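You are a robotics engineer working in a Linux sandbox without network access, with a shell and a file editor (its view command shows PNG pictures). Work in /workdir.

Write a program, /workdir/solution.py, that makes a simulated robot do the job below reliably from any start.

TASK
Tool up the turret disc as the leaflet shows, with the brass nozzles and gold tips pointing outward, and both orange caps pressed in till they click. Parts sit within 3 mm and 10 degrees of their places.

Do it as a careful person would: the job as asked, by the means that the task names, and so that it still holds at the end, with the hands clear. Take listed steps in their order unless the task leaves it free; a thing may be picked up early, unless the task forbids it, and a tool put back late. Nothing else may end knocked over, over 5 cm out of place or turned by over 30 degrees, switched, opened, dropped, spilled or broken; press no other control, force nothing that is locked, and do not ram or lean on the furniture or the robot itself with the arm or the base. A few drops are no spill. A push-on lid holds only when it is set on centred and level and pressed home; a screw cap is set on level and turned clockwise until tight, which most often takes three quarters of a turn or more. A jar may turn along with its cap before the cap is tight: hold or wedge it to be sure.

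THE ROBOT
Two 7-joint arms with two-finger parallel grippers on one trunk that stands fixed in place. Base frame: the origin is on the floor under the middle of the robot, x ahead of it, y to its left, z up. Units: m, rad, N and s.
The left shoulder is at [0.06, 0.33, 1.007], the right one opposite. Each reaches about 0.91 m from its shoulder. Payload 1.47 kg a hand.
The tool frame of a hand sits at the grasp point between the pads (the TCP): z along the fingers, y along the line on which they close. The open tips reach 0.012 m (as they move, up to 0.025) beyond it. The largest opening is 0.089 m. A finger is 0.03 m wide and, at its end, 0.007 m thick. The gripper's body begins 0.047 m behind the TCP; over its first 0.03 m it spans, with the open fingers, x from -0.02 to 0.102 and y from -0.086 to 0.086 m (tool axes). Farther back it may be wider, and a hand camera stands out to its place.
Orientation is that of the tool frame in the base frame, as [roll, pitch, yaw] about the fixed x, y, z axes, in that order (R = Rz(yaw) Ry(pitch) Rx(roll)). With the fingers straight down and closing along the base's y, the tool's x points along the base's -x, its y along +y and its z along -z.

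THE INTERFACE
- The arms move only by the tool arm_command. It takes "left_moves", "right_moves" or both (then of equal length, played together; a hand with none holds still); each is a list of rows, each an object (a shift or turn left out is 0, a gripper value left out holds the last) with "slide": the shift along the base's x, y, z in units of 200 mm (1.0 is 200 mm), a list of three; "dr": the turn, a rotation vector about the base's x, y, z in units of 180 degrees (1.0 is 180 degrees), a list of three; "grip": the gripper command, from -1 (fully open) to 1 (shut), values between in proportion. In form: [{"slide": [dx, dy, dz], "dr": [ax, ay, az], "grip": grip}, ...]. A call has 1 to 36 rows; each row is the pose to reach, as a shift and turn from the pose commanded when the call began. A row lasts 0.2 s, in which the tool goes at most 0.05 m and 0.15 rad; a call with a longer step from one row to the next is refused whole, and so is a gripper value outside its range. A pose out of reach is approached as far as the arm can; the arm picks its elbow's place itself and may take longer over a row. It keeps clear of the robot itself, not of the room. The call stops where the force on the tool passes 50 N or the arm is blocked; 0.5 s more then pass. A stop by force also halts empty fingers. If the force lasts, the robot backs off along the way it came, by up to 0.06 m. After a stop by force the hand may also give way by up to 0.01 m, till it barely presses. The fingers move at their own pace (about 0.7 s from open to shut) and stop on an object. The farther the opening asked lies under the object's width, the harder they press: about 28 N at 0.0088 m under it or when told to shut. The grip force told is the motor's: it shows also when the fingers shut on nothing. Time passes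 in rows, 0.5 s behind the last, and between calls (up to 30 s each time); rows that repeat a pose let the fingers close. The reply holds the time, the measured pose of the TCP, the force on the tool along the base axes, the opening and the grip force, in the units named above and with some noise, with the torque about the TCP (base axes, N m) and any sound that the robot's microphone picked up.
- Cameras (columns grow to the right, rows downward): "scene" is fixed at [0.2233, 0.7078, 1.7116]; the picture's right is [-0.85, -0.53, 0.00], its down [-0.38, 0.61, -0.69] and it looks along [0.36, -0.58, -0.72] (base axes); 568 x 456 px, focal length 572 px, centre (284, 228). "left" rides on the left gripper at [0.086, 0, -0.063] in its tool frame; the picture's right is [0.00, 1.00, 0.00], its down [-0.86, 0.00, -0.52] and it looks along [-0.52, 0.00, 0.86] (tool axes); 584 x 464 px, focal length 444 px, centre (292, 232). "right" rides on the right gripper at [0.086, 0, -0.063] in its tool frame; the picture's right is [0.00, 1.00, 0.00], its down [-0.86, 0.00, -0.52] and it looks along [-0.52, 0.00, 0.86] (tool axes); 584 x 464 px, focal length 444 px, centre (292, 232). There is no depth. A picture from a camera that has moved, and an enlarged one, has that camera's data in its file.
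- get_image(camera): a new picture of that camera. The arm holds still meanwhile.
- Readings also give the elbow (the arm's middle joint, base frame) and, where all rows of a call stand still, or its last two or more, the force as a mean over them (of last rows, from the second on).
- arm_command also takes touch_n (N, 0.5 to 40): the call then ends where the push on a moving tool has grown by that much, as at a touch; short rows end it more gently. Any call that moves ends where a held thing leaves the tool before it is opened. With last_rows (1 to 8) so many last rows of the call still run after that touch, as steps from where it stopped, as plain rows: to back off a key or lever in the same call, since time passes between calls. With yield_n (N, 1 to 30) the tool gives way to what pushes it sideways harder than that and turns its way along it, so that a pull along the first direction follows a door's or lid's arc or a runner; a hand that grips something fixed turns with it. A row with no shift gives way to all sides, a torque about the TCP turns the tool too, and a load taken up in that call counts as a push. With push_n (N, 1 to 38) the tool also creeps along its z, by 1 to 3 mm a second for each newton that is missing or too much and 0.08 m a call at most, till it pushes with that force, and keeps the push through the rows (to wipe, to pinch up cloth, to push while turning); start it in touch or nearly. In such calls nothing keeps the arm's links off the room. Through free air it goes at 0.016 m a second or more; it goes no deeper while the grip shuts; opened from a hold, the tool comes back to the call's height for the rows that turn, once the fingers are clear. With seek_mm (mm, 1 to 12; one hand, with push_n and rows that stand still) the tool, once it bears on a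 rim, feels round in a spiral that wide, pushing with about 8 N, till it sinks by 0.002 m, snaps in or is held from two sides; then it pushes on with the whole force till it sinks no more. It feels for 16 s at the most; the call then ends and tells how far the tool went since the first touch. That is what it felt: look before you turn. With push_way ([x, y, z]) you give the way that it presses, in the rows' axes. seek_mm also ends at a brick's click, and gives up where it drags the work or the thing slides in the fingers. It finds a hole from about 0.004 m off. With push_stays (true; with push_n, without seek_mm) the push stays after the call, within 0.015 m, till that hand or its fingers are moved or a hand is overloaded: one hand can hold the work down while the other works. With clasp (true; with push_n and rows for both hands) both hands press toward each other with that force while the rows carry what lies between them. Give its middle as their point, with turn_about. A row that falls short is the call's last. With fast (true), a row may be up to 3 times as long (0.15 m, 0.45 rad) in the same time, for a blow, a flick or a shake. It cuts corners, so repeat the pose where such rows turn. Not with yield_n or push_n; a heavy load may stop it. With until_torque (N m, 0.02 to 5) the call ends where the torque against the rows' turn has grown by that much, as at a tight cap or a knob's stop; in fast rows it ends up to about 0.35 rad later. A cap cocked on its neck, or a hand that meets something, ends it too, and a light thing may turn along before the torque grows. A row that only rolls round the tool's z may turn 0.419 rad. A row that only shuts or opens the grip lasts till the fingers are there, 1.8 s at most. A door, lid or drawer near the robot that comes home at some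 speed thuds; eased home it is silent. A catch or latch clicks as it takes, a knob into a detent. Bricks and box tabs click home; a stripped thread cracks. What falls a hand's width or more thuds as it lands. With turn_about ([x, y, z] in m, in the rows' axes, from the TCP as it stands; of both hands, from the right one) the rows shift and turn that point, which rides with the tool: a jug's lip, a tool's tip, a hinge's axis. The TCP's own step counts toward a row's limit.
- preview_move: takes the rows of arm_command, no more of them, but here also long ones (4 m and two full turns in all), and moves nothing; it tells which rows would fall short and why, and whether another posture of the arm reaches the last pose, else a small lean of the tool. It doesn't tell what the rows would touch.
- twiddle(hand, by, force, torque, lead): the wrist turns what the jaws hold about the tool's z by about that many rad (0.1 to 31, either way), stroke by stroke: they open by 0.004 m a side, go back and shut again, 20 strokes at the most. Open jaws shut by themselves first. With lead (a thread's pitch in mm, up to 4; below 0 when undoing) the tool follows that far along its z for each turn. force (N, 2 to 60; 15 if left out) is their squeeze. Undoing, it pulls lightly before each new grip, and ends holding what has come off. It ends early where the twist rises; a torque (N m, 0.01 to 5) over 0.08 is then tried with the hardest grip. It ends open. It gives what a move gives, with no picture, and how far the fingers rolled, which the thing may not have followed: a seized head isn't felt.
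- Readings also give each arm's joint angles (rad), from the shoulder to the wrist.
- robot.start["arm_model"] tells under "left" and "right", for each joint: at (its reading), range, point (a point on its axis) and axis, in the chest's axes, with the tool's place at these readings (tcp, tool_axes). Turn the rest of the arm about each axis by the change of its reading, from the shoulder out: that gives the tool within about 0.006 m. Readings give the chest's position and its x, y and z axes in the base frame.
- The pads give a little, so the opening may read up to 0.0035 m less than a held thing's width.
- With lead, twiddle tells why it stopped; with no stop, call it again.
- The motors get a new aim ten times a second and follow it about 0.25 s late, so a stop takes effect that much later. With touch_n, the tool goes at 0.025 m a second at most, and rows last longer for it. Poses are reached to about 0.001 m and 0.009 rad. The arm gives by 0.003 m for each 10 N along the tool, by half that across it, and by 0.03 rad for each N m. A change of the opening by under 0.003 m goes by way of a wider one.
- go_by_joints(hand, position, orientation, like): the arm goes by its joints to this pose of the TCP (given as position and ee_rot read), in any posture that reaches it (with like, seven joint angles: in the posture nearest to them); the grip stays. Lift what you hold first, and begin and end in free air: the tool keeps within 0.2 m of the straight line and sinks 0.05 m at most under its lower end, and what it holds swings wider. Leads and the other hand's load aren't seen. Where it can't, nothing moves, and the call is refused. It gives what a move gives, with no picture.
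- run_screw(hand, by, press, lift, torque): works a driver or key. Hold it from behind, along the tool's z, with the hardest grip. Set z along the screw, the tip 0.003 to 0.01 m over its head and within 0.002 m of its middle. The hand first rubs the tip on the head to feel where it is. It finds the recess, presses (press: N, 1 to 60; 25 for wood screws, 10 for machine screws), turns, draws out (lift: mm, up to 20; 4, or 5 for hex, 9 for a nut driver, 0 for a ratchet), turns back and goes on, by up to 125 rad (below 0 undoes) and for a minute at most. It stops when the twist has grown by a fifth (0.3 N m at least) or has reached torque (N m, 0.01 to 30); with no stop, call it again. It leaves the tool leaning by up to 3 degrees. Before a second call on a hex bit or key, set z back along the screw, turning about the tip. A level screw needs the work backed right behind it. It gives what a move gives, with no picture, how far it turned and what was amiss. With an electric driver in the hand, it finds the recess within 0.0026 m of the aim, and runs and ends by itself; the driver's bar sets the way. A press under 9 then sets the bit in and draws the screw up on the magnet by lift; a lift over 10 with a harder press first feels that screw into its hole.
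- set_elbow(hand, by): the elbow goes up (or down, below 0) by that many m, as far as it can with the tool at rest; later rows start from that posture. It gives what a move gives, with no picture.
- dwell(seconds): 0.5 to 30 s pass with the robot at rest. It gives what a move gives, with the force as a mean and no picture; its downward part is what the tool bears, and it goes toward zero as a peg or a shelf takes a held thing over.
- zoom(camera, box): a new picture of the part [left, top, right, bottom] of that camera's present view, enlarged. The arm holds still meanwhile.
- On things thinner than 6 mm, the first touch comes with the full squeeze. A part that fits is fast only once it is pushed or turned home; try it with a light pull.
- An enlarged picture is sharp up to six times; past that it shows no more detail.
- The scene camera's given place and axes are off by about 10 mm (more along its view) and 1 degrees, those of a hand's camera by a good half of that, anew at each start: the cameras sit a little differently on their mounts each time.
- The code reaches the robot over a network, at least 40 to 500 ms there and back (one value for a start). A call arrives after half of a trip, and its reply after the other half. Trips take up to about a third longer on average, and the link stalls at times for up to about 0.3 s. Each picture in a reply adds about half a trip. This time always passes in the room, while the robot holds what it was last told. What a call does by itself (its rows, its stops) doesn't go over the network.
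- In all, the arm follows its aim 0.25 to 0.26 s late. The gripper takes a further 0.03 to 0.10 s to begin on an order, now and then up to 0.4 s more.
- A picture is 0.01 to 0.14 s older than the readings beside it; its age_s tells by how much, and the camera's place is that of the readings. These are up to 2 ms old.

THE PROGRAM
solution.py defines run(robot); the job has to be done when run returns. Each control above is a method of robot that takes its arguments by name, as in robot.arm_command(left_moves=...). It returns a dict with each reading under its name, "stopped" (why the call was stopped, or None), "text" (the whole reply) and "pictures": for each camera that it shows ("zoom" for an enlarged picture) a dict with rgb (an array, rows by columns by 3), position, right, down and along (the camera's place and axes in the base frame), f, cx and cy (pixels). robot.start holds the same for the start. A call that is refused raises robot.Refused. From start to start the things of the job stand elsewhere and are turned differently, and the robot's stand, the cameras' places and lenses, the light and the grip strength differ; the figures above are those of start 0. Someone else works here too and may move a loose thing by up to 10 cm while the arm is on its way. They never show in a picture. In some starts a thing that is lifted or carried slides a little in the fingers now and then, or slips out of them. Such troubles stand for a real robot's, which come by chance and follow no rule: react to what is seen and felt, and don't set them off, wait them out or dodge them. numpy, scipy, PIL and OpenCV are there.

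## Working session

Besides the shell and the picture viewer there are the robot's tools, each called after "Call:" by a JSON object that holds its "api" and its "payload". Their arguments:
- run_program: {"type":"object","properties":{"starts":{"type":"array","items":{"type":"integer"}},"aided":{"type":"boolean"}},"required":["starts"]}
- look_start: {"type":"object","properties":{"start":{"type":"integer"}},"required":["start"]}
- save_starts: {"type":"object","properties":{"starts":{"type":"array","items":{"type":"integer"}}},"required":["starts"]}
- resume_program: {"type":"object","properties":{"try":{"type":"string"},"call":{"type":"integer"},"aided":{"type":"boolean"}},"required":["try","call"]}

Start 0 reads:
time: 0.0
left_position: [0.3461, 0.6101, 1.033]
left_ee_rot: [-3.141, 0.0, 3.141]
left_force: [-0.2, -0.9, -0.5]
left_wrist_torque: [0.0, 0.02, -0.04]
left_finger_gap: 0.0888
left_grip_force: 0.0
left_joint angles: [-0.934, -0.267, 0.141, 2.126, 0.038, 1.281, 2.332]
left_elbow: [0.0496, 0.3036, 1.3049]
right_position: [0.4467, -0.6722, 1.0495]
right_ee_rot: [3.142, 0.0, 3.142]
right_force: [-0.2, -0.2, 0.0]
right_wrist_torque: [-0.01, 0.0, 0.01]
right_finger_gap: 0.0892
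right_grip_force: 0.0
right_joint angles: [-0.632, 0.127, -0.099, 1.651, 0.012, 1.363, 2.407]
right_elbow: [0.1299, -0.3864, 1.2913]
chest position: [0.0001, -0.0, 1.0071]
chest axes: [[1.0, 0.0, 0.0], [0.0, 1.0, 0.0], [0.0, 0.0, 1.0]]
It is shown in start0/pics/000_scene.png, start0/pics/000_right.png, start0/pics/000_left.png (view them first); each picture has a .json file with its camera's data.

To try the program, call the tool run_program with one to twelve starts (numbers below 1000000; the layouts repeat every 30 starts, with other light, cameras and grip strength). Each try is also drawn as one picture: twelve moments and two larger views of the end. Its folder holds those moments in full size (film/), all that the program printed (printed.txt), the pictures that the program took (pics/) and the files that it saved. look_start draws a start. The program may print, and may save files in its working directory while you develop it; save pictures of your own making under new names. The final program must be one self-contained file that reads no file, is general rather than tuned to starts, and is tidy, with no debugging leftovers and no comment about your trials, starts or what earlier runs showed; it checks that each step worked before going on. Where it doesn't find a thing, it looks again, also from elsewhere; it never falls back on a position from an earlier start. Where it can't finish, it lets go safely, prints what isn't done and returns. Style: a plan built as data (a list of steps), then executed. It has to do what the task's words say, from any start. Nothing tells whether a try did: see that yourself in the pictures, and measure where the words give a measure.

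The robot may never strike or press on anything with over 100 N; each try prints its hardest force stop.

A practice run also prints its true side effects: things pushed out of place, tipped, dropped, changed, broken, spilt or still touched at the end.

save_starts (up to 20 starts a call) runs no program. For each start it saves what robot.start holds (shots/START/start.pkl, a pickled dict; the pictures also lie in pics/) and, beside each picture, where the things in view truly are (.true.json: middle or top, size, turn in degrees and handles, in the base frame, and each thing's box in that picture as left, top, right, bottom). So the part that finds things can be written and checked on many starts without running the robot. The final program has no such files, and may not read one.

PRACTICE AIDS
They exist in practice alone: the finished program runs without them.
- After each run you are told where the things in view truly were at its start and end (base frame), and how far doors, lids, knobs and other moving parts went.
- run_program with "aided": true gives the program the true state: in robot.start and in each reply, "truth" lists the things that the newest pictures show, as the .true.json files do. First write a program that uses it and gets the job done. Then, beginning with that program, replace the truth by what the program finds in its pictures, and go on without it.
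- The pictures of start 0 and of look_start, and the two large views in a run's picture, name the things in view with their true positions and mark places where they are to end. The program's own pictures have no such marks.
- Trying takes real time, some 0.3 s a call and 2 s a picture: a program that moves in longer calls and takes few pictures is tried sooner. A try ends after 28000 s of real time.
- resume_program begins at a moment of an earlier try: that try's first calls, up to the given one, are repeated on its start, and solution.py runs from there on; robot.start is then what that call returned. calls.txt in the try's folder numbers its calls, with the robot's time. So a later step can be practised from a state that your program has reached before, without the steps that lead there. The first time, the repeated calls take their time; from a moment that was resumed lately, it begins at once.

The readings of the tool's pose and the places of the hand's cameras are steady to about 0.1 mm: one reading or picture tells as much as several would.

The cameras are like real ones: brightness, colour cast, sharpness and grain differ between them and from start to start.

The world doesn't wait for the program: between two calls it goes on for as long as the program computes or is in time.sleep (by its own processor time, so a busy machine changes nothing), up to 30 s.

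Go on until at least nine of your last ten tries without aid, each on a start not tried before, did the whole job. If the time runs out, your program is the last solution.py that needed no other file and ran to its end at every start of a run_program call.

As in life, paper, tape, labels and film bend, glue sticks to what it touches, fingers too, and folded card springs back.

```bash
cd /workdir; ls -laR . | head -50; cat start0/pics/*.json; nproc; free -g; python3 -c "import sys,cv2,scipy,numpy;print(sys.version,cv2.__version__,scipy.__version__,numpy.__version__)"
```

```text
.:
total 16
drwxr-xr-x  4 agent agent 4096 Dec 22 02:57 .
drwxr-xr-x 22 root  root  4096 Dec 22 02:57 ..
drwxr-xr-x  2 agent agent 4096 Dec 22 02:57 pics
drwxr-xr-x  3 agent agent 4096 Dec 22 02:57 start0

./pics:
total 8
drwxr-xr-x 2 agent agent 4096 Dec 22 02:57 .
drwxr-xr-x 4 agent agent 4096 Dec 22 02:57 ..

./start0:
total 12
drwxr-xr-x 3 agent agent 4096 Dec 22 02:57 .
drwxr-xr-x 4 agent agent 4096 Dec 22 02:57 ..
drwxr-xr-x 2 agent agent 4096 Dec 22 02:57 pics

./start0/pics:
total 940
drwxr-xr-x 2 agent agent   4096 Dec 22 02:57 .
drwxr-xr-x 3 agent agent   4096 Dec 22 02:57 ..
-rw-r--r-- 1 agent agent    195 Jan  1  1970 000_left.json
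-rw-r--r-- 1 agent agent 260399 Jan  1  1970 000_left.png
-rw-r--r-- 1 agent agent    195 Jan  1  1970 000_right.json
-rw-r--r-- 1 agent agent 275767 Jan  1  1970 000_right.png
-rw-r--r-- 1 agent agent    198 Jan  1  1970 000_scene.json
-rw-r--r-- 1 agent agent 399378 Jan  1  1970 000_scene.png
{"position": [0.2602, 0.6103, 1.096], "right": [-0.0006, 1.0, -0.0004], "down": [0.8561, 0.0007, 0.5168], "along": [0.5168, 0.0001, -0.8561], "f": 444.1, "cx": 292.0, "cy": 232.0, "age_s": 0.027}{"position": [0.3601, -0.6719, 1.1126], "right": [-0.0009, 1.0, -0.0002], "down": [0.856, 0.0009, 0.5169], "along": [0.5169, 0.0003, -0.856], "f": 444.1, "cx": 292.0, "cy": 232.0, "age_s": 0.044}{"position": [0.2233, 0.7078, 1.7116], "right": [-0.8482, -0.5297, 0.0], "down": [-0.3838, 0.6146, -0.6892], "along": [0.365, -0.5845, -0.7246], "f": 572.1, "cx": 284.0, "cy": 228.0, "age_s": 0.047}2
               total        used        free      shared  buff/cache   available
Mem:               3           0           3           0           0           3
Swap:              0           0           0
3.13.15 (main, Aug  5 2026, 12:25:43) [GCC 15.3.0] 4.12.0 1.16.1 2.3.5
```

View /workdir/start0/pics/000_scene.png

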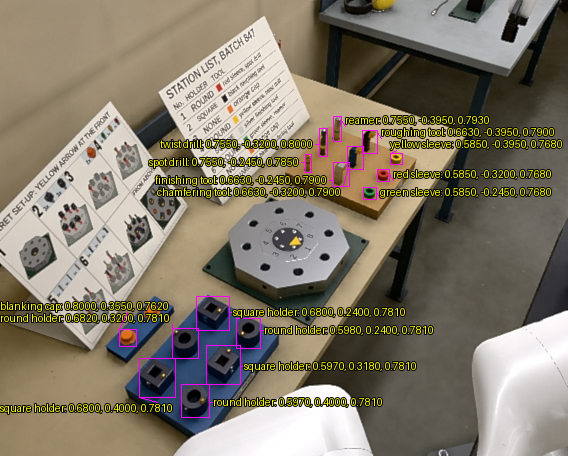

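View /workdir/start0/pics/000_right.png

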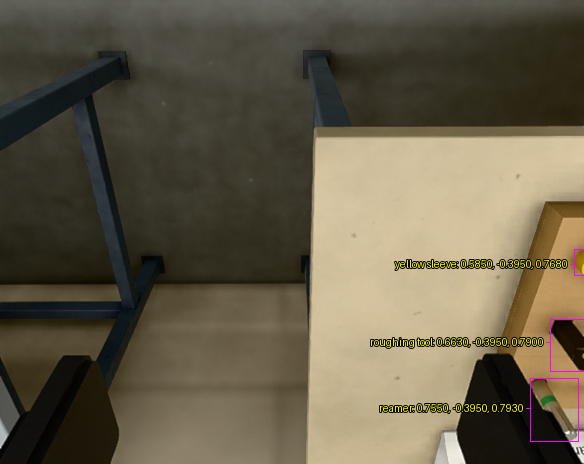

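View /workdir/start0/pics/000_left.png

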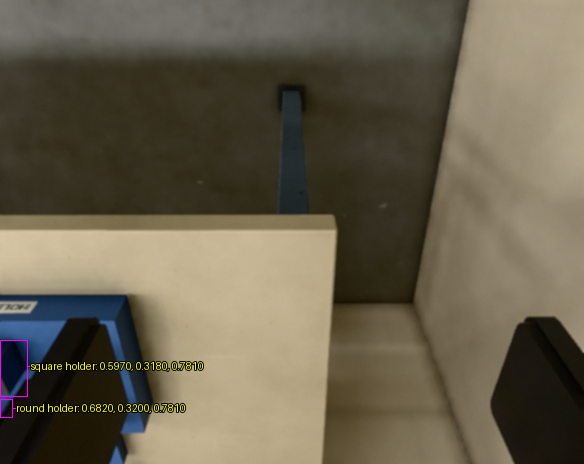

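```bash
cd /workdir; cat > solution.py <<'E'
import numpy as np, pickle
from PIL import Image
def run(robot):
    s=robot.start
    print({k:(v if k not in('pictures',) else list(v)) for k,v in s.items()})
    for n,b in dict(leaf=[0,95,190,355],lst=[150,10,310,210],disc=[200,180,370,320],hold=[100,280,290,440],tools=[290,105,420,225],l1=[0,150,110,290],l2=[70,95,190,220],l3=[0,230,130,355],l4=[80,170,190,300]).items():
        r=robot.zoom(camera='scene',box=b)
        p=r['pictures']['zoom']
        print(n,p['rgb'].shape,{k:v for k,v in p.items() if k!='rgb'}, r['text'])
        Image.fromarray(p['rgb']).save(f'z_{n}.png')
E
```

```text
(no output)
```

Call:
{"api": "run_program", "payload": {"starts": [0], "aided": true}}

```text
start 0: the program ran to its end; ended at 3 s after 9 calls; force stops 0; side effects: none; picture: runs/001_start0/film.png
truly, at the start (base frame, m): round holder middle [0.597, 0.4, 0.781], turned -180.0 degrees; square holder middle [0.597, 0.318, 0.781], turned -90.0 degrees; round holder middle [0.598, 0.24, 0.781], turned 90.0 degrees; square holder middle [0.68, 0.4, 0.781], turned -180.0 degrees; round holder middle [0.682, 0.32, 0.781], turned 0.0 degrees; square holder middle [0.68, 0.24, 0.781], turned -180.0 degrees; red sleeve middle [0.585, -0.32, 0.768], turned -90.0 degrees; spot drill middle [0.755, -0.245, 0.785], turned -90.0 degrees; yellow sleeve middle [0.585, -0.395, 0.768], turned -90.0 degrees; twist drill middle [0.755, -0.32, 0.8], turned -90.0 degrees; green sleeve middle [0.585, -0.245, 0.768], turned -90.0 degrees; reamer middle [0.755, -0.395, 0.793], turned -90.0 degrees; roughing tool middle [0.663, -0.395, 0.79], turned -180.0 degrees; finishing tool middle [0.663, -0.245, 0.79], turned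 -180.0 degrees; chamfering tool middle [0.663, -0.32, 0.79], turned -180.0 degrees; blanking cap middle [0.8, 0.355, 0.762], turned 180.0 degrees
truly, at the end (base frame, m): round holder middle [0.597, 0.4, 0.781], turned -180.0 degrees; square holder middle [0.597, 0.318, 0.781], turned -90.0 degrees; round holder middle [0.598, 0.24, 0.781], turned 90.0 degrees; square holder middle [0.68, 0.4, 0.781], turned -180.0 degrees; round holder middle [0.682, 0.32, 0.781], turned 0.0 degrees; square holder middle [0.68, 0.24, 0.781], turned -180.0 degrees; red sleeve middle [0.585, -0.32, 0.768], turned -90.0 degrees; spot drill middle [0.755, -0.245, 0.785], turned -90.0 degrees; yellow sleeve middle [0.585, -0.395, 0.768], turned -90.0 degrees; twist drill middle [0.755, -0.32, 0.8], turned -90.0 degrees; green sleeve middle [0.585, -0.245, 0.768], turned -90.0 degrees; reamer middle [0.755, -0.395, 0.793], turned -90.0 degrees; roughing tool middle [0.663, -0.395, 0.79], turned -180.0 degrees; finishing tool middle [0.663, -0.245, 0.79], turned -180.0 degrees; chamfering tool middle [0.663, -0.32, 0.79], turned -180.0 degrees; blanking cap middle [0.8, 0.355, 0.762], turned 180.0 degrees
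246]), 'f': 1003.4, 'cx': 498.1, 'cy': 233.3, 'age_s': 0.024} 1.75 times; it has an f, cx and cy of its own
lst (456, 568, 3) {'position': array([0.2233, 0.7078, 1.7116]), 'right': array([-0.8482, -0.5297,  0.    ]), 'down': array([-0.3838,  0.6146, -0.6892]), 'along': array([ 0.365 , -0.5845, -0.7246]), 'f': 1304.4, 'cx': 407.1, 'cy': 497.0, 'age_s': 0.036} 2.28 times; it has an f, cx and cy of its own
disc (456, 568, 3) {'position': array([0.2233, 0.7078, 1.7116]), 'right': array([-0.8482, -0.5297,  0.    ]), 'down': array([-0.3838,  0.6146, -0.6892]), 'along': array([ 0.365 , -0.5845, -0.7246]), 'f': 1863.4, 'cx': 280.7, 'cy': 156.3, 'age_s': 0.049} 3.26 times; it has an f, cx and cy of its own
hold (456, 568, 3) {'position': array([0.2233, 0.7078, 1.7116]), 'right': array([-0.8482, -0.5297,  0.    ]), 'down': array([-0.3838,  0.6146, -0.6892]), 'along': array([ 0.365 , -0.5845, -0.7246]), 'f': 1630.5, 'cx': 537.6, 'cy': -148.2, 'age_s': 0.029} 2.85 times; it has an f, cx and cy of its own
tools (456, 568, 3) {'position': array([0.2233, 0.7078, 1.7116]), 'right': array([-0.8482, -0.5297,  0.    ]), 'down': array([-0.3838,  0.6146, -0.6892]), 'along': array([ 0.365 , -0.5845, -0.7246]), 'f': 2174.0, 'cx': 14.2, 'cy': 467.4, 'age_s': 0.028} 3.80 times; it has an f, cx and cy of its own
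l1 (456, 568, 3) {'position': array([0.2233, 0.7078, 1.7116]), 'right': array([-0.8482, -0.5297,  0.    ]), 'down': array([-0.3838,  0.6146, -0.6892]), 'along': array([ 0.365 , -0.5845, -0.7246]), 'f': 1863.4, 'cx': 925.0, 'cy': 254.1, 'age_s': 0.041} 3.26 times; it has an f, cx and cy of its own
l2 (456, 568, 3) {'position': array([0.2233, 0.7078, 1.7116]), 'right': array([-0.8482, -0.5297,  0.    ]), 'down': array([-0.3838,  0.6146, -0.6892]), 'along': array([ 0.365 , -0.5845, -0.7246]), 'f': 2087.0, 'cx': 845.8, 'cy': 485.2, 'age_s': 0.044} 3.65 times; it has an f, cx and cy of its own
l3 (456, 568, 3) {'position': array([0.2233, 0.7078, 1.7116]), 'right': array([-0.8482, -0.5297,  0.    ]), 'down': array([-0.3838,  0.6146, -0.6892]), 'along': array([ 0.365 , -0.5845, -0.7246]), 'f': 2087.0, 'cx': 1036.0, 'cy': -7.3, 'age_s': 0.033} 3.65 times; it has an f, cx and cy of its own
l4 (456, 568, 3) {'position': array([0.2233, 0.7078, 1.7116]), 'right': array([-0.8482, -0.5297,  0.    ]), 'down': array([-0.3838,  0.6146, -0.6892]), 'along': array([ 0.365 , -0.5845, -0.7246]), 'f': 2006.8, 'cx': 806.6, 'cy': 203.4, 'age_s': 0.036} 3.51 times; it has an f, cx and cy of its own
```

Call:
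{"api": "save_starts", "payload": {"starts": [0,1,2,3,4,5,6,7,8,9,10,11,12,13,14,15,16,17,18,19]}}

```text
shots/0: start.pkl, pics/000_scene.true.json, pics/000_right.true.json, pics/000_left.true.json
shots/1: start.pkl, pics/000_scene.true.json, pics/000_right.true.json, pics/000_left.true.json
shots/2: start.pkl, pics/000_scene.true.json, pics/000_right.true.json, pics/000_left.true.json
shots/3: start.pkl, pics/000_scene.true.json, pics/000_right.true.json, pics/000_left.true.json
shots/4: start.pkl, pics/000_scene.true.json, pics/000_right.true.json, pics/000_left.true.json
shots/5: start.pkl, pics/000_scene.true.json, pics/000_right.true.json, pics/000_left.true.json
shots/6: start.pkl, pics/000_scene.true.json, pics/000_right.true.json, pics/000_left.true.json
shots/7: start.pkl, pics/000_scene.true.json, pics/000_right.true.json, pics/000_left.true.json
shots/8: start.pkl, pics/000_scene.true.json, pics/000_right.true.json, pics/000_left.true.json
shots/9: start.pkl, pics/000_scene.true.json, pics/000_right.true.json, pics/000_left.true.json
shots/10: start.pkl, pics/000_scene.true.json, pics/000_right.true.json, pics/000_left.true.json
shots/11: start.pkl, pics/000_scene.true.json, pics/000_right.true.json, pics/000_left.true.json
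shots/12: start.pkl, pics/000_scene.true.json, pics/000_right.true.json, pics/000_left.true.json
shots/13: start.pkl, pics/000_scene.true.json, pics/000_right.true.json, pics/000_left.true.json
shots/14: start.pkl, pics/000_scene.true.json, pics/000_right.true.json, pics/000_left.true.json
shots/15: start.pkl, pics/000_scene.true.json, pics/000_right.true.json, pics/000_left.true.json
shots/16: start.pkl, pics/000_scene.true.json, pics/000_right.true.json, pics/000_left.true.json
shots/17: start.pkl, pics/000_scene.true.json, pics/000_right.true.json, pics/000_left.true.json
shots/18: start.pkl, pics/000_scene.true.json, pics/000_right.true.json, pics/000_left.true.json
shots/19: start.pkl, pics/000_scene.true.json, pics/000_right.true.json, pics/000_left.true.json
```

```bash
cd /workdir; ls -R runs | head -50; head -c 9000 runs/001_start0/printed.txt; echo; cat shots/0/pics/000_scene.true.json
```

```text
runs:
001_start0

runs/001_start0:
calls.txt
film
film.png
pics
printed.txt
solution.py
z_disc.png
z_hold.png
z_l1.png
z_l2.png
z_l3.png
z_l4.png
z_leaf.png
z_lst.png
z_tools.png

runs/001_start0/film:
00_0s.png
01_0s.png
02_0s.png
03_0s.png
04_0s.png
05_0s.png
06_3s.png
07_3s.png
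08_3s.png
09_3s.png
10_3s.png
11_3s.png

runs/001_start0/pics:
000_left.json
000_left.png
000_right.json
000_right.png
000_scene.json
000_scene.png
001_zoom.json
001_zoom.png
002_zoom.json
002_zoom.png
003_zoom.json
003_zoom.png
004_zoom.json
004_zoom.png
005_zoom.json
{'stopped': None, 'text': 'time: 0.0\nleft_position: [0.3461, 0.6101, 1.033]\nleft_ee_rot: [-3.141, 0.0, 3.141]\nleft_force: [-0.2, -0.9, -0.5]\nleft_wrist_torque: [0.0, 0.02, -0.04]\nleft_finger_gap: 0.0888\nleft_grip_force: 0.0\nleft_joint angles: [-0.934, -0.267, 0.141, 2.126, 0.038, 1.281, 2.332]\nleft_elbow: [0.0496, 0.3036, 1.3049]\nright_position: [0.4467, -0.6722, 1.0495]\nright_ee_rot: [3.142, 0.0, 3.142]\nright_force: [-0.2, -0.2, 0.0]\nright_wrist_torque: [-0.01, 0.0, 0.01]\nright_finger_gap: 0.0892\nright_grip_force: 0.0\nright_joint angles: [-0.632, 0.127, -0.099, 1.651, 0.012, 1.363, 2.407]\nright_elbow: [0.1299, -0.3864, 1.2913]\nchest position: [0.0001, -0.0, 1.0071]\nchest axes: [[1.0, 0.0, 0.0], [0.0, 1.0, 0.0], [0.0, 0.0, 1.0]]', 'time': 0.0, 'left_position': [0.3461, 0.6101, 1.033], 'left_ee_rot': [-3.141, 0.0, 3.141], 'left_force': [-0.2, -0.9, -0.5], 'left_wrist_torque': [0.0, 0.02, -0.04], 'left_finger_gap': 0.0888, 'left_grip_force': 0.0, 'left_joint angles': [-0.934, -0.267, 0.141, 2.126, 0.038, 1.281, 2.332], 'left_elbow': [0.0496, 0.3036, 1.3049], 'right_position': [0.4467, -0.6722, 1.0495], 'right_ee_rot': [3.142, 0.0, 3.142], 'right_force': [-0.2, -0.2, 0.0], 'right_wrist_torque': [-0.01, 0.0, 0.01], 'right_finger_gap': 0.0892, 'right_grip_force': 0.0, 'right_joint angles': [-0.632, 0.127, -0.099, 1.651, 0.012, 1.363, 2.407], 'right_elbow': [0.1299, -0.3864, 1.2913], 'chest position': [0.0001, -0.0, 1.0071], 'chest axes': [[1.0, 0.0, 0.0], [0.0, 1.0, 0.0], [0.0, 0.0, 1.0]], 'truth':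 [{'name': 'round holder', 'centre': [0.597, 0.4, 0.781], 'size': [0.044, 0.044, 0.066], 'yaw': -180.0, 'tilt': 0, 'foot_top_z': [0.748, 0.814]}, {'name': 'square holder', 'centre': [0.597, 0.318, 0.781], 'size': [0.044, 0.04, 0.066], 'yaw': -90.0, 'tilt': 0, 'foot_top_z': [0.748, 0.814]}, {'name': 'round holder', 'centre': [0.598, 0.24, 0.781], 'size': [0.044, 0.044, 0.066], 'yaw': 90.0, 'tilt': 0, 'foot_top_z': [0.748, 0.814]}, {'name': 'square holder', 'centre': [0.68, 0.4, 0.781], 'size': [0.044, 0.04, 0.066], 'yaw': -180.0, 'tilt': 0, 'foot_top_z': [0.748, 0.814]}, {'name': 'round holder', 'centre': [0.682, 0.32, 0.781], 'size': [0.044, 0.044, 0.066], 'yaw': 0.0, 'tilt': 0, 'foot_top_z': [0.748, 0.814]}, {'name': 'square holder', 'centre': [0.68, 0.24, 0.781], 'size': [0.044, 0.04, 0.066], 'yaw': -180.0, 'tilt': 0, 'foot_top_z': [0.748, 0.814]}, {'name': 'red sleeve', 'centre': [0.585, -0.32, 0.768], 'size': [0.028, 0.028, 0.036], 'yaw': -90.0, 'tilt': 0, 'foot_top_z': [0.75, 0.786]}, {'name': 'spot drill', 'centre': [0.755, -0.245, 0.785], 'size': [0.012, 0.012, 0.075], 'yaw': -90.0, 'tilt': 0, 'foot_top_z': [0.748, 0.823]}, {'name': 'yellow sleeve', 'centre': [0.585, -0.395, 0.768], 'size': [0.028, 0.028, 0.036], 'yaw': -90.0, 'tilt': 0, 'foot_top_z': [0.75, 0.786]}, {'name': 'twist drill', 'centre': [0.755, -0.32, 0.8], 'size': [0.014, 0.014, 0.105], 'yaw': -90.0, 'tilt': 0, 'foot_top_z': [0.748, 0.853]}, {'name': 'green sleeve', 'centre': [0.585, -0.245, 0.768], 'size': [0.028, 0.028, 0.036], 'yaw': -90.0, 'tilt': 0, 'foot_top_z': [0.75, 0.786]}, {'name': 'reamer', 'centre': [0.755, -0.395, 0.793], 'size': [0.016, 0.016, 0.09], 'yaw': -90.0, 'tilt': 0, 'foot_top_z': [0.748, 0.838]}, {'name': 'roughing tool', 'centre': [0.663, -0.395, 0.79], 'size': [0.029, 0.017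, 0.085], 'yaw': -180.0, 'tilt': 0, 'foot_top_z': [0.748, 0.833]}, {'name': 'finishing tool', 'centre': [0.663, -0.245, 0.79], 'size': [0.029, 0.017, 0.085], 'yaw': -180.0, 'tilt': 0, 'foot_top_z': [0.748, 0.833]}, {'name': 'chamfering tool', 'centre': [0.663, -0.32, 0.79], 'size': [0.029, 0.017, 0.085], 'yaw': -180.0, 'tilt': 0, 'foot_top_z': [0.748, 0.833]}, {'name': 'blanking cap', 'centre': [0.8, 0.355, 0.762], 'size': [0.031, 0.031, 0.028], 'yaw': 180.0, 'tilt': 0, 'foot_top_z': [0.748, 0.776]}], 'pictures': ['scene', 'right', 'left'], 'arm_model': {'left': {'at': [-0.93427, -0.26721, 0.14067, 2.12564, 0.03857, 1.2809, 2.33211], 'range': [[-3.05433, 3.05433], [-2.02458, 2.05949], [-3.05433, 3.05433], [-0.05236, 3.15905], [-3.05433, 3.05433], [-1.65806, 3.10669], [-3.05433, 3.05433]], 'point': [[0.06, 0.33, 0.0], [0.06, 0.33, 0.0], [0.014, 0.2678, 0.2826], [0.0497, 0.3037, 0.2963], [0.2936, 0.5553, 0.2726], [0.2936, 0.5553, 0.2726], [0.346, 0.6103, 0.1756]], 'axis': [[0.0, 0.0, -1.0], [-0.8042, 0.5944, 0.0], [0.1569, 0.2123, -0.9645], [-0.7158, 0.6974, 0.037], [-0.6611, -0.6937, 0.2859], [-0.7239, 0.6899, 0.0001], [0.0, -0.0001, 1.0]], 'slides': [False, False, False, False, False, False, False], 'tcp': [0.346, 0.6103, 0.0258], 'tool_axes': [[-1.0, 0.0, 0.0], [0.0, 1.0, 0.0001], [0.0, 0.0001, -1.0]]}, 'right': {'at': [-0.63216, 0.12723, -0.10018, 1.65161, 0.01309, 1.36345, 2.40751], 'range': [[-3.05433, 3.05433], [-2.02458, 2.05949], [-3.05433, 3.05433], [-0.05236, 3.15905], [-3.05433, 3.05433], [-1.65806, 3.10669], [-3.05433, 3.05433]], 'point': [[0.06, -0.33, 0.0], [0.06, -0.33, 0.0], [0.09, -0.352, 0.2906], [0.1287, -0.3868, 0.284], [0.39, -0.6213, 0.2893], [0.39, -0.6213, 0.2893], [0.4465, -0.6722, 0.1923]], 'axis': [[0.0, 0.0, 1.0], [0.5908, 0.8068, 0.0], [0.1024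, -0.075, 0.9919], [0.6679, 0.7442, -0.0127], [0.7265, -0.6556, -0.206], [0.6699, 0.7424, 0.0001], [0.0, 0.0001, -1.0]], 'slides': [False, False, False, False, False, False, False], 'tcp': [0.4465, -0.6722, 0.0425], 'tool_axes': [[-1.0, 0.0, 0.0], [0.0, 1.0, 0.0001], [0.0, 0.0001, -1.0]]}}}
leaf (456, 568, 3) {'position': array([0.2233, 0.7078, 1.7116]), 'right': array([-0.8482, -0.5297,  0.    ]), 'down': array([-0.3838,  0.6146, -0.6892]), 'along': array([ 0.365 , -0.5845, -0.7246]), 'f': 1003.4, 'cx': 498.1, 'cy': 233.3, 'age_s': 0.024} 1.75 times; it has an f, cx and cy of its own
lst (456, 568, 3) {'position': array([0.2233, 0.7078, 1.7116]), 'right': array([-0.8482, -0.5297,  0.    ]), 'down': array([-0.3838,  0.6146, -0.6892]), 'along': array([ 0.365 , -0.5845, -0.7246]), 'f': 1304.4, 'cx': 407.1, 'cy': 497.0, 'age_s': 0.036} 2.28 times; it has an f, cx and cy of its own
disc (456, 568, 3) {'position': array([0.2233, 0.7078, 1.7116]), 'right': array([-0.8482, -0.5297,  0.    ]), 'down': array([-0.3838,  0.6146, -0.6892]), 'along': array([ 0.365 , -0.5845, -0.7246]), 'f': 1863.4, 'cx': 280.7, 'cy': 156.3, 'age_s': 0.049} 3.26 times; it has an f, cx and cy of its own
hold (456, 568, 3) {'position': array([0.2233, 0.7078, 1.7116]), 'right': array([-0.8482, -0.5297,  0.    ]), 'down': array([-0.3838,  0.6146, -0.6892]), 'along': array([ 0.365 , -0.5845, -0.7246]), 'f': 1630.5, 'cx': 537.6, 'cy': -148.2, 'age_s': 0.029} 2.85 times; it has an f, cx and cy of its own
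tools (456, 568, 3) {'position': array([0.2233, 0.7078, 1.7116]), 'right': array([-0.8482, -0.5297,  0.    ]), 'down': array([-0.3838,  0.6146, -0.6892]), 'along': array([ 0.365 , -0.5845, -0.7246]), 'f': 2174.0, 'cx': 14.2, 'cy': 467.4, 'age_s': 0.028} 3.80 times; it has an f, cx and cy of its own
l1 (456, 568, 3) {'position': array([0.2233, 0.7078, 1.7116]), 'right': array([-0.8482, -0.5297,  0.    ]), 'down': array([-0.3838,  0.6146, -0.6892]), 'along': array([ 0.365 , -0.5845, -0.7246]), 'f': 1863.4, 'cx': 925.0, 'cy': 254.1, 'age_s': 0.041} 3.26 times; it has an f, cx and cy of its own
l2 (456, 568, 3) {'position': array([0.2233, 0.7078, 1.7116]), 'right': array([-0.8482, -0.5297,  0.    ]), 'down': array([-0.3838,  0.6146, -0.6892]), 'along': array([ 0.365 , -0.5845, -0.7246]), 'f': 2087.0, 'cx': 845.8, 'cy': 485.2, 'age_s': 0.044} 3.65 times; it has an f, cx and cy of its own
l3 (456, 568, 3) {'position': array([0.2233, 0.7078, 1.7116]), 'right': array([-0.8482, -0.5297,  0.    ]), 'down': array([-0.3838,  0.6146, -0.6892]), 'along': array([ 0.365 , -0.5845, -0.7246]), 'f': 2087.0, 'cx': 1036.0, 'cy': -7.3, 'age_s': 0.033} 3.65 times; it has an f, cx and cy of its own
l4 (456, 568, 3) {'position': array([0.2233, 0.7078, 1.7116]), 'right': array([-0.8482, -0.5297,  0.    ]), 'down': array([-0.3838,  0.6146, -0.6892]), 'along': array([ 0.365 , -0.5845, -0.7246]), 'f': 2006.8, 'cx': 806.6, 'cy': 203.4, 'age_s': 0.036} 3.51 times; it has an f, cx and cy of its own

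{"time_s": 0.0, "things": [{"name": "round holder", "centre": [0.597, 0.4, 0.781], "size": [0.044, 0.044, 0.066], "yaw": -180.0, "tilt": 0, "foot_top_z": [0.748, 0.814], "box": [181, 384, 209, 417]}, {"name": "square holder", "centre": [0.597, 0.318, 0.781], "size": [0.044, 0.04, 0.066], "yaw": -90.0, "tilt": 0, "foot_top_z": [0.748, 0.814], "box": [206, 345, 240, 384]}, {"name": "round holder", "centre": [0.598, 0.24, 0.781], "size": [0.044, 0.044, 0.066], "yaw": 90.0, "tilt": 0, "foot_top_z": [0.748, 0.814], "box": [236, 318, 260, 348]}, {"name": "square holder", "centre": [0.68, 0.4, 0.781], "size": [0.044, 0.04, 0.066], "yaw": -180.0, "tilt": 0, "foot_top_z": [0.748, 0.814], "box": [139, 358, 175, 397]}, {"name": "round holder", "centre": [0.682, 0.32, 0.781], "size": [0.044, 0.044, 0.066], "yaw": 0.0, "tilt": 0, "foot_top_z": [0.748, 0.814], "box": [172, 328, 198, 358]}, {"name": "square holder", "centre": [0.68, 0.24, 0.781], "size": [0.044, 0.04, 0.066], "yaw": -180.0, "tilt": 0, "foot_top_z": [0.748, 0.814], "box": [196, 296, 229, 330]}, {"name": "red sleeve", "centre": [0.585, -0.32, 0.768], "size": [0.028, 0.028, 0.036], "yaw": -90.0, "tilt": 0, "foot_top_z": [0.75, 0.786], "box": [377, 169, 389, 181]}, {"name": "spot drill", "centre": [0.755, -0.245, 0.785], "size": [0.012, 0.012, 0.075], "yaw": -90.0, "tilt": 0, "foot_top_z": [0.748, 0.823], "box": [305, 154, 311, 172]}, {"name": "yellow sleeve", "centre": [0.585, -0.395, 0.768], "size": [0.028, 0.028, 0.036], "yaw": -90.0, "tilt": 0, "foot_top_z": [0.75, 0.786], "box": [390, 153, 402, 164]}, {"name": "twist drill", "centre": [0.755, -0.32, 0.8], "size": [0.014, 0.014, 0.105], "yaw": -90.0, "tilt": 0, "foot_top_z": [0.748, 0.853], "box": [319, 128, 327, 156]}, {"name": "green sleeve", "centre": [0.585, -0.245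, 0.768], "size": [0.028, 0.028, 0.036], "yaw": -90.0, "tilt": 0, "foot_top_z": [0.75, 0.786], "box": [363, 187, 376, 199]}, {"name": "reamer", "centre": [0.755, -0.395, 0.793], "size": [0.016, 0.016, 0.09], "yaw": -90.0, "tilt": 0, "foot_top_z": [0.748, 0.838], "box": [333, 116, 341, 141]}, {"name": "roughing tool", "centre": [0.663, -0.395, 0.79], "size": [0.029, 0.017, 0.085], "yaw": -180.0, "tilt": 0, "foot_top_z": [0.748, 0.833], "box": [362, 130, 377, 153]}, {"name": "finishing tool", "centre": [0.663, -0.245, 0.79], "size": [0.029, 0.017, 0.085], "yaw": -180.0, "tilt": 0, "foot_top_z": [0.748, 0.833], "box": [333, 162, 349, 186]}, {"name": "chamfering tool", "centre": [0.663, -0.32, 0.79], "size": [0.029, 0.017, 0.085], "yaw": -180.0, "tilt": 0, "foot_top_z": [0.748, 0.833], "box": [347, 146, 363, 169]}, {"name": "blanking cap", "centre": [0.8, 0.355, 0.762], "size": [0.031, 0.031, 0.028], "yaw": 180.0, "tilt": 0, "foot_top_z": [0.748, 0.776], "box": [119, 329, 136, 346]}]}
```

View /workdir/runs/001_start0/z_leaf.png

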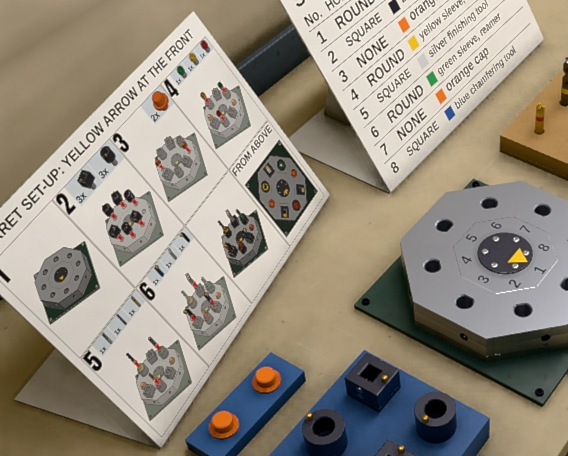

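View /workdir/runs/001_start0/z_lst.png

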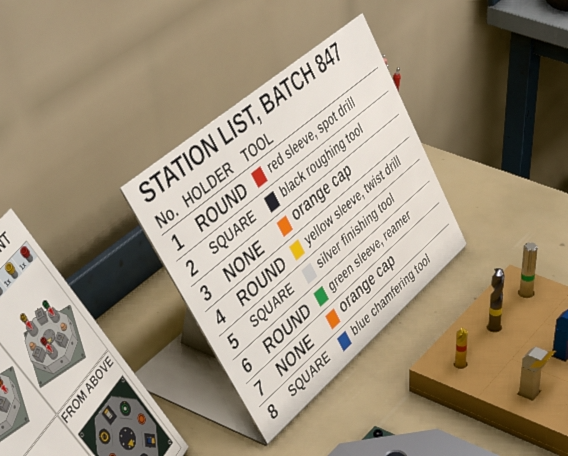

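View /workdir/runs/001_start0/z_disc.png

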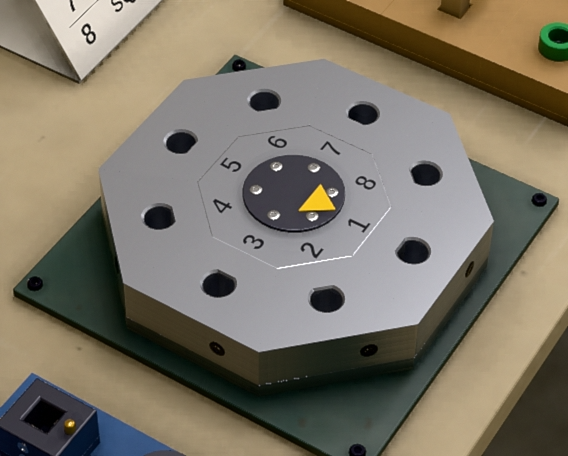

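View /workdir/runs/001_start0/z_hold.png

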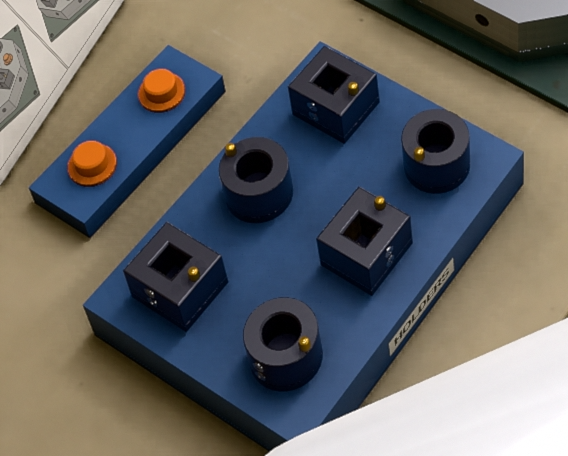

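View /workdir/runs/001_start0/z_tools.png

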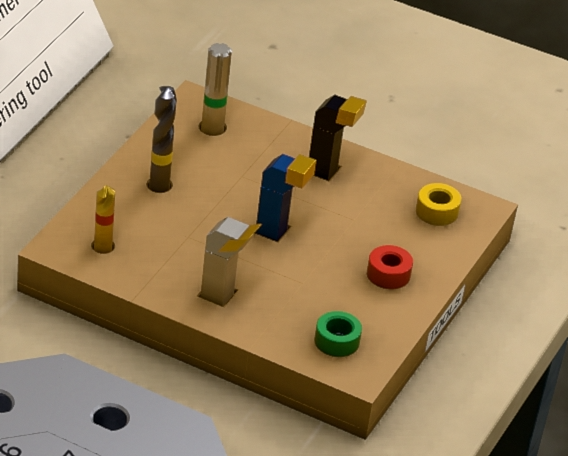

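View /workdir/runs/001_start0/film.png

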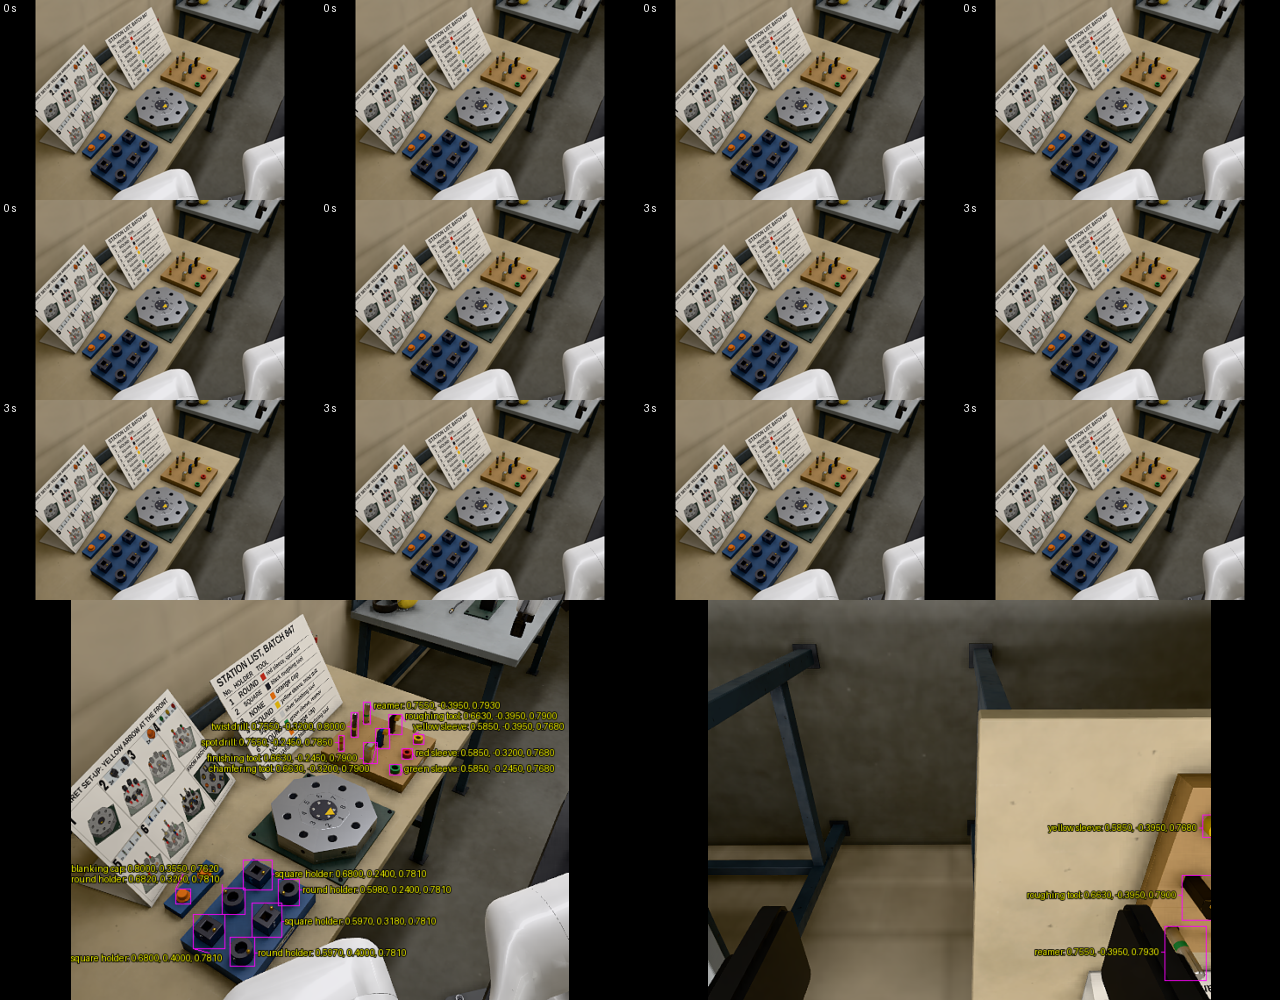

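```bash
cd /workdir; cat > mont.py <<'E'
import sys,cv2,numpy as np
def mont(files,out,cols=2,scale=1.0,label=True):
    ims=[]
    for f in files:
        im=cv2.imread(f) if isinstance(f,str) else f
        if scale!=1: im=cv2.resize(im,None,fx=scale,fy=scale,interpolation=cv2.INTER_AREA if scale<1 else cv2.INTER_CUBIC)
        im=im.copy()
        if label and isinstance(f,str): cv2.putText(im,f[-40:],(3,12),0,0.4,(0,255,255),1)
        ims.append(im)
    h=max(i.shape[0] for i in ims);w=max(i.shape[1] for i in ims)
    rows=(len(ims)+cols-1)//cols
    M=np.zeros((h*rows,w*cols,3),np.uint8)
    for k,i in enumerate(ims): M[k//cols*h:k//cols*h+i.shape[0],k%cols*w:k%cols*w+i.shape[1]]=i
    cv2.imwrite(out,M)
if __name__=='__main__':
    mont(sys.argv[4:],sys.argv[1],int(sys.argv[2]),float(sys.argv[3]))
E
python3 mont.py pics/m1.png 3 1 shots/{1,2,3,4,5,6,7,8,9}/pics/000_scene.png
python3 mont.py pics/m2.png 4 0.8 shots/{10,11,12,13,14,15,16,17,18,19}/pics/000_scene.png
cat > solution.py <<'E'
import numpy as np, pickle
from PIL import Image
def run(robot):
    k=0
    for b in [[0,220,95,296],[30,175,125,251],[65,135,160,211],[105,100,200,176],[40,275,135,351],[75,235,170,311],[105,180,200,256]]:
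        r=robot.zoom(camera='scene',box=b)
        p=r['pictures']['zoom']
        Image.fromarray(p['rgb']).save(f'z_{k}.png');k+=1
E
```

```text
(no output)
```

Call:
{"api": "run_program", "payload": {"starts": [0], "aided": true}}

```text
start 0: the program ran to its end; ended at 3 s after 7 calls; force stops 0; side effects: none; picture: runs/003_start0/film.png
truly, at the start (base frame, m): round holder middle [0.597, 0.4, 0.781], turned -180.0 degrees; square holder middle [0.597, 0.318, 0.781], turned -90.0 degrees; round holder middle [0.598, 0.24, 0.781], turned 90.0 degrees; square holder middle [0.68, 0.4, 0.781], turned -180.0 degrees; round holder middle [0.682, 0.32, 0.781], turned 0.0 degrees; square holder middle [0.68, 0.24, 0.781], turned -180.0 degrees; red sleeve middle [0.585, -0.32, 0.768], turned -90.0 degrees; spot drill middle [0.755, -0.245, 0.785], turned -90.0 degrees; yellow sleeve middle [0.585, -0.395, 0.768], turned -90.0 degrees; twist drill middle [0.755, -0.32, 0.8], turned -90.0 degrees; green sleeve middle [0.585, -0.245, 0.768], turned -90.0 degrees; reamer middle [0.755, -0.395, 0.793], turned -90.0 degrees; roughing tool middle [0.663, -0.395, 0.79], turned -180.0 degrees; finishing tool middle [0.663, -0.245, 0.79], turned -180.0 degrees; chamfering tool middle [0.663, -0.32, 0.79], turned -180.0 degrees; blanking cap middle [0.8, 0.355, 0.762], turned 180.0 degrees
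truly, at the end (base frame, m): round holder middle [0.597, 0.4, 0.781], turned -180.0 degrees; square holder middle [0.597, 0.318, 0.781], turned -90.0 degrees; round holder middle [0.598, 0.24, 0.781], turned 90.0 degrees; square holder middle [0.68, 0.4, 0.781], turned -180.0 degrees; round holder middle [0.682, 0.32, 0.781], turned 0.0 degrees; square holder middle [0.68, 0.24, 0.781], turned -180.0 degrees; red sleeve middle [0.585, -0.32, 0.768], turned -90.0 degrees; spot drill middle [0.755, -0.245, 0.785], turned -90.0 degrees; yellow sleeve middle [0.585, -0.395, 0.768], turned -90.0 degrees; twist drill middle [0.755, -0.32, 0.8], turned -90.0 degrees; green sleeve middle [0.585, -0.245, 0.768], turned -90.0 degrees; reamer middle [0.755, -0.395, 0.793], turned -90.0 degrees; roughing tool middle [0.663, -0.395, 0.79], turned -180.0 degrees; finishing tool middle [0.663, -0.245, 0.79], turned -180.0 degrees; chamfering tool middle [0.663, -0.32, 0.79], turned -180.0 degrees; blanking cap middle [0.8, 0.355, 0.762], turned 180.0 degrees
```

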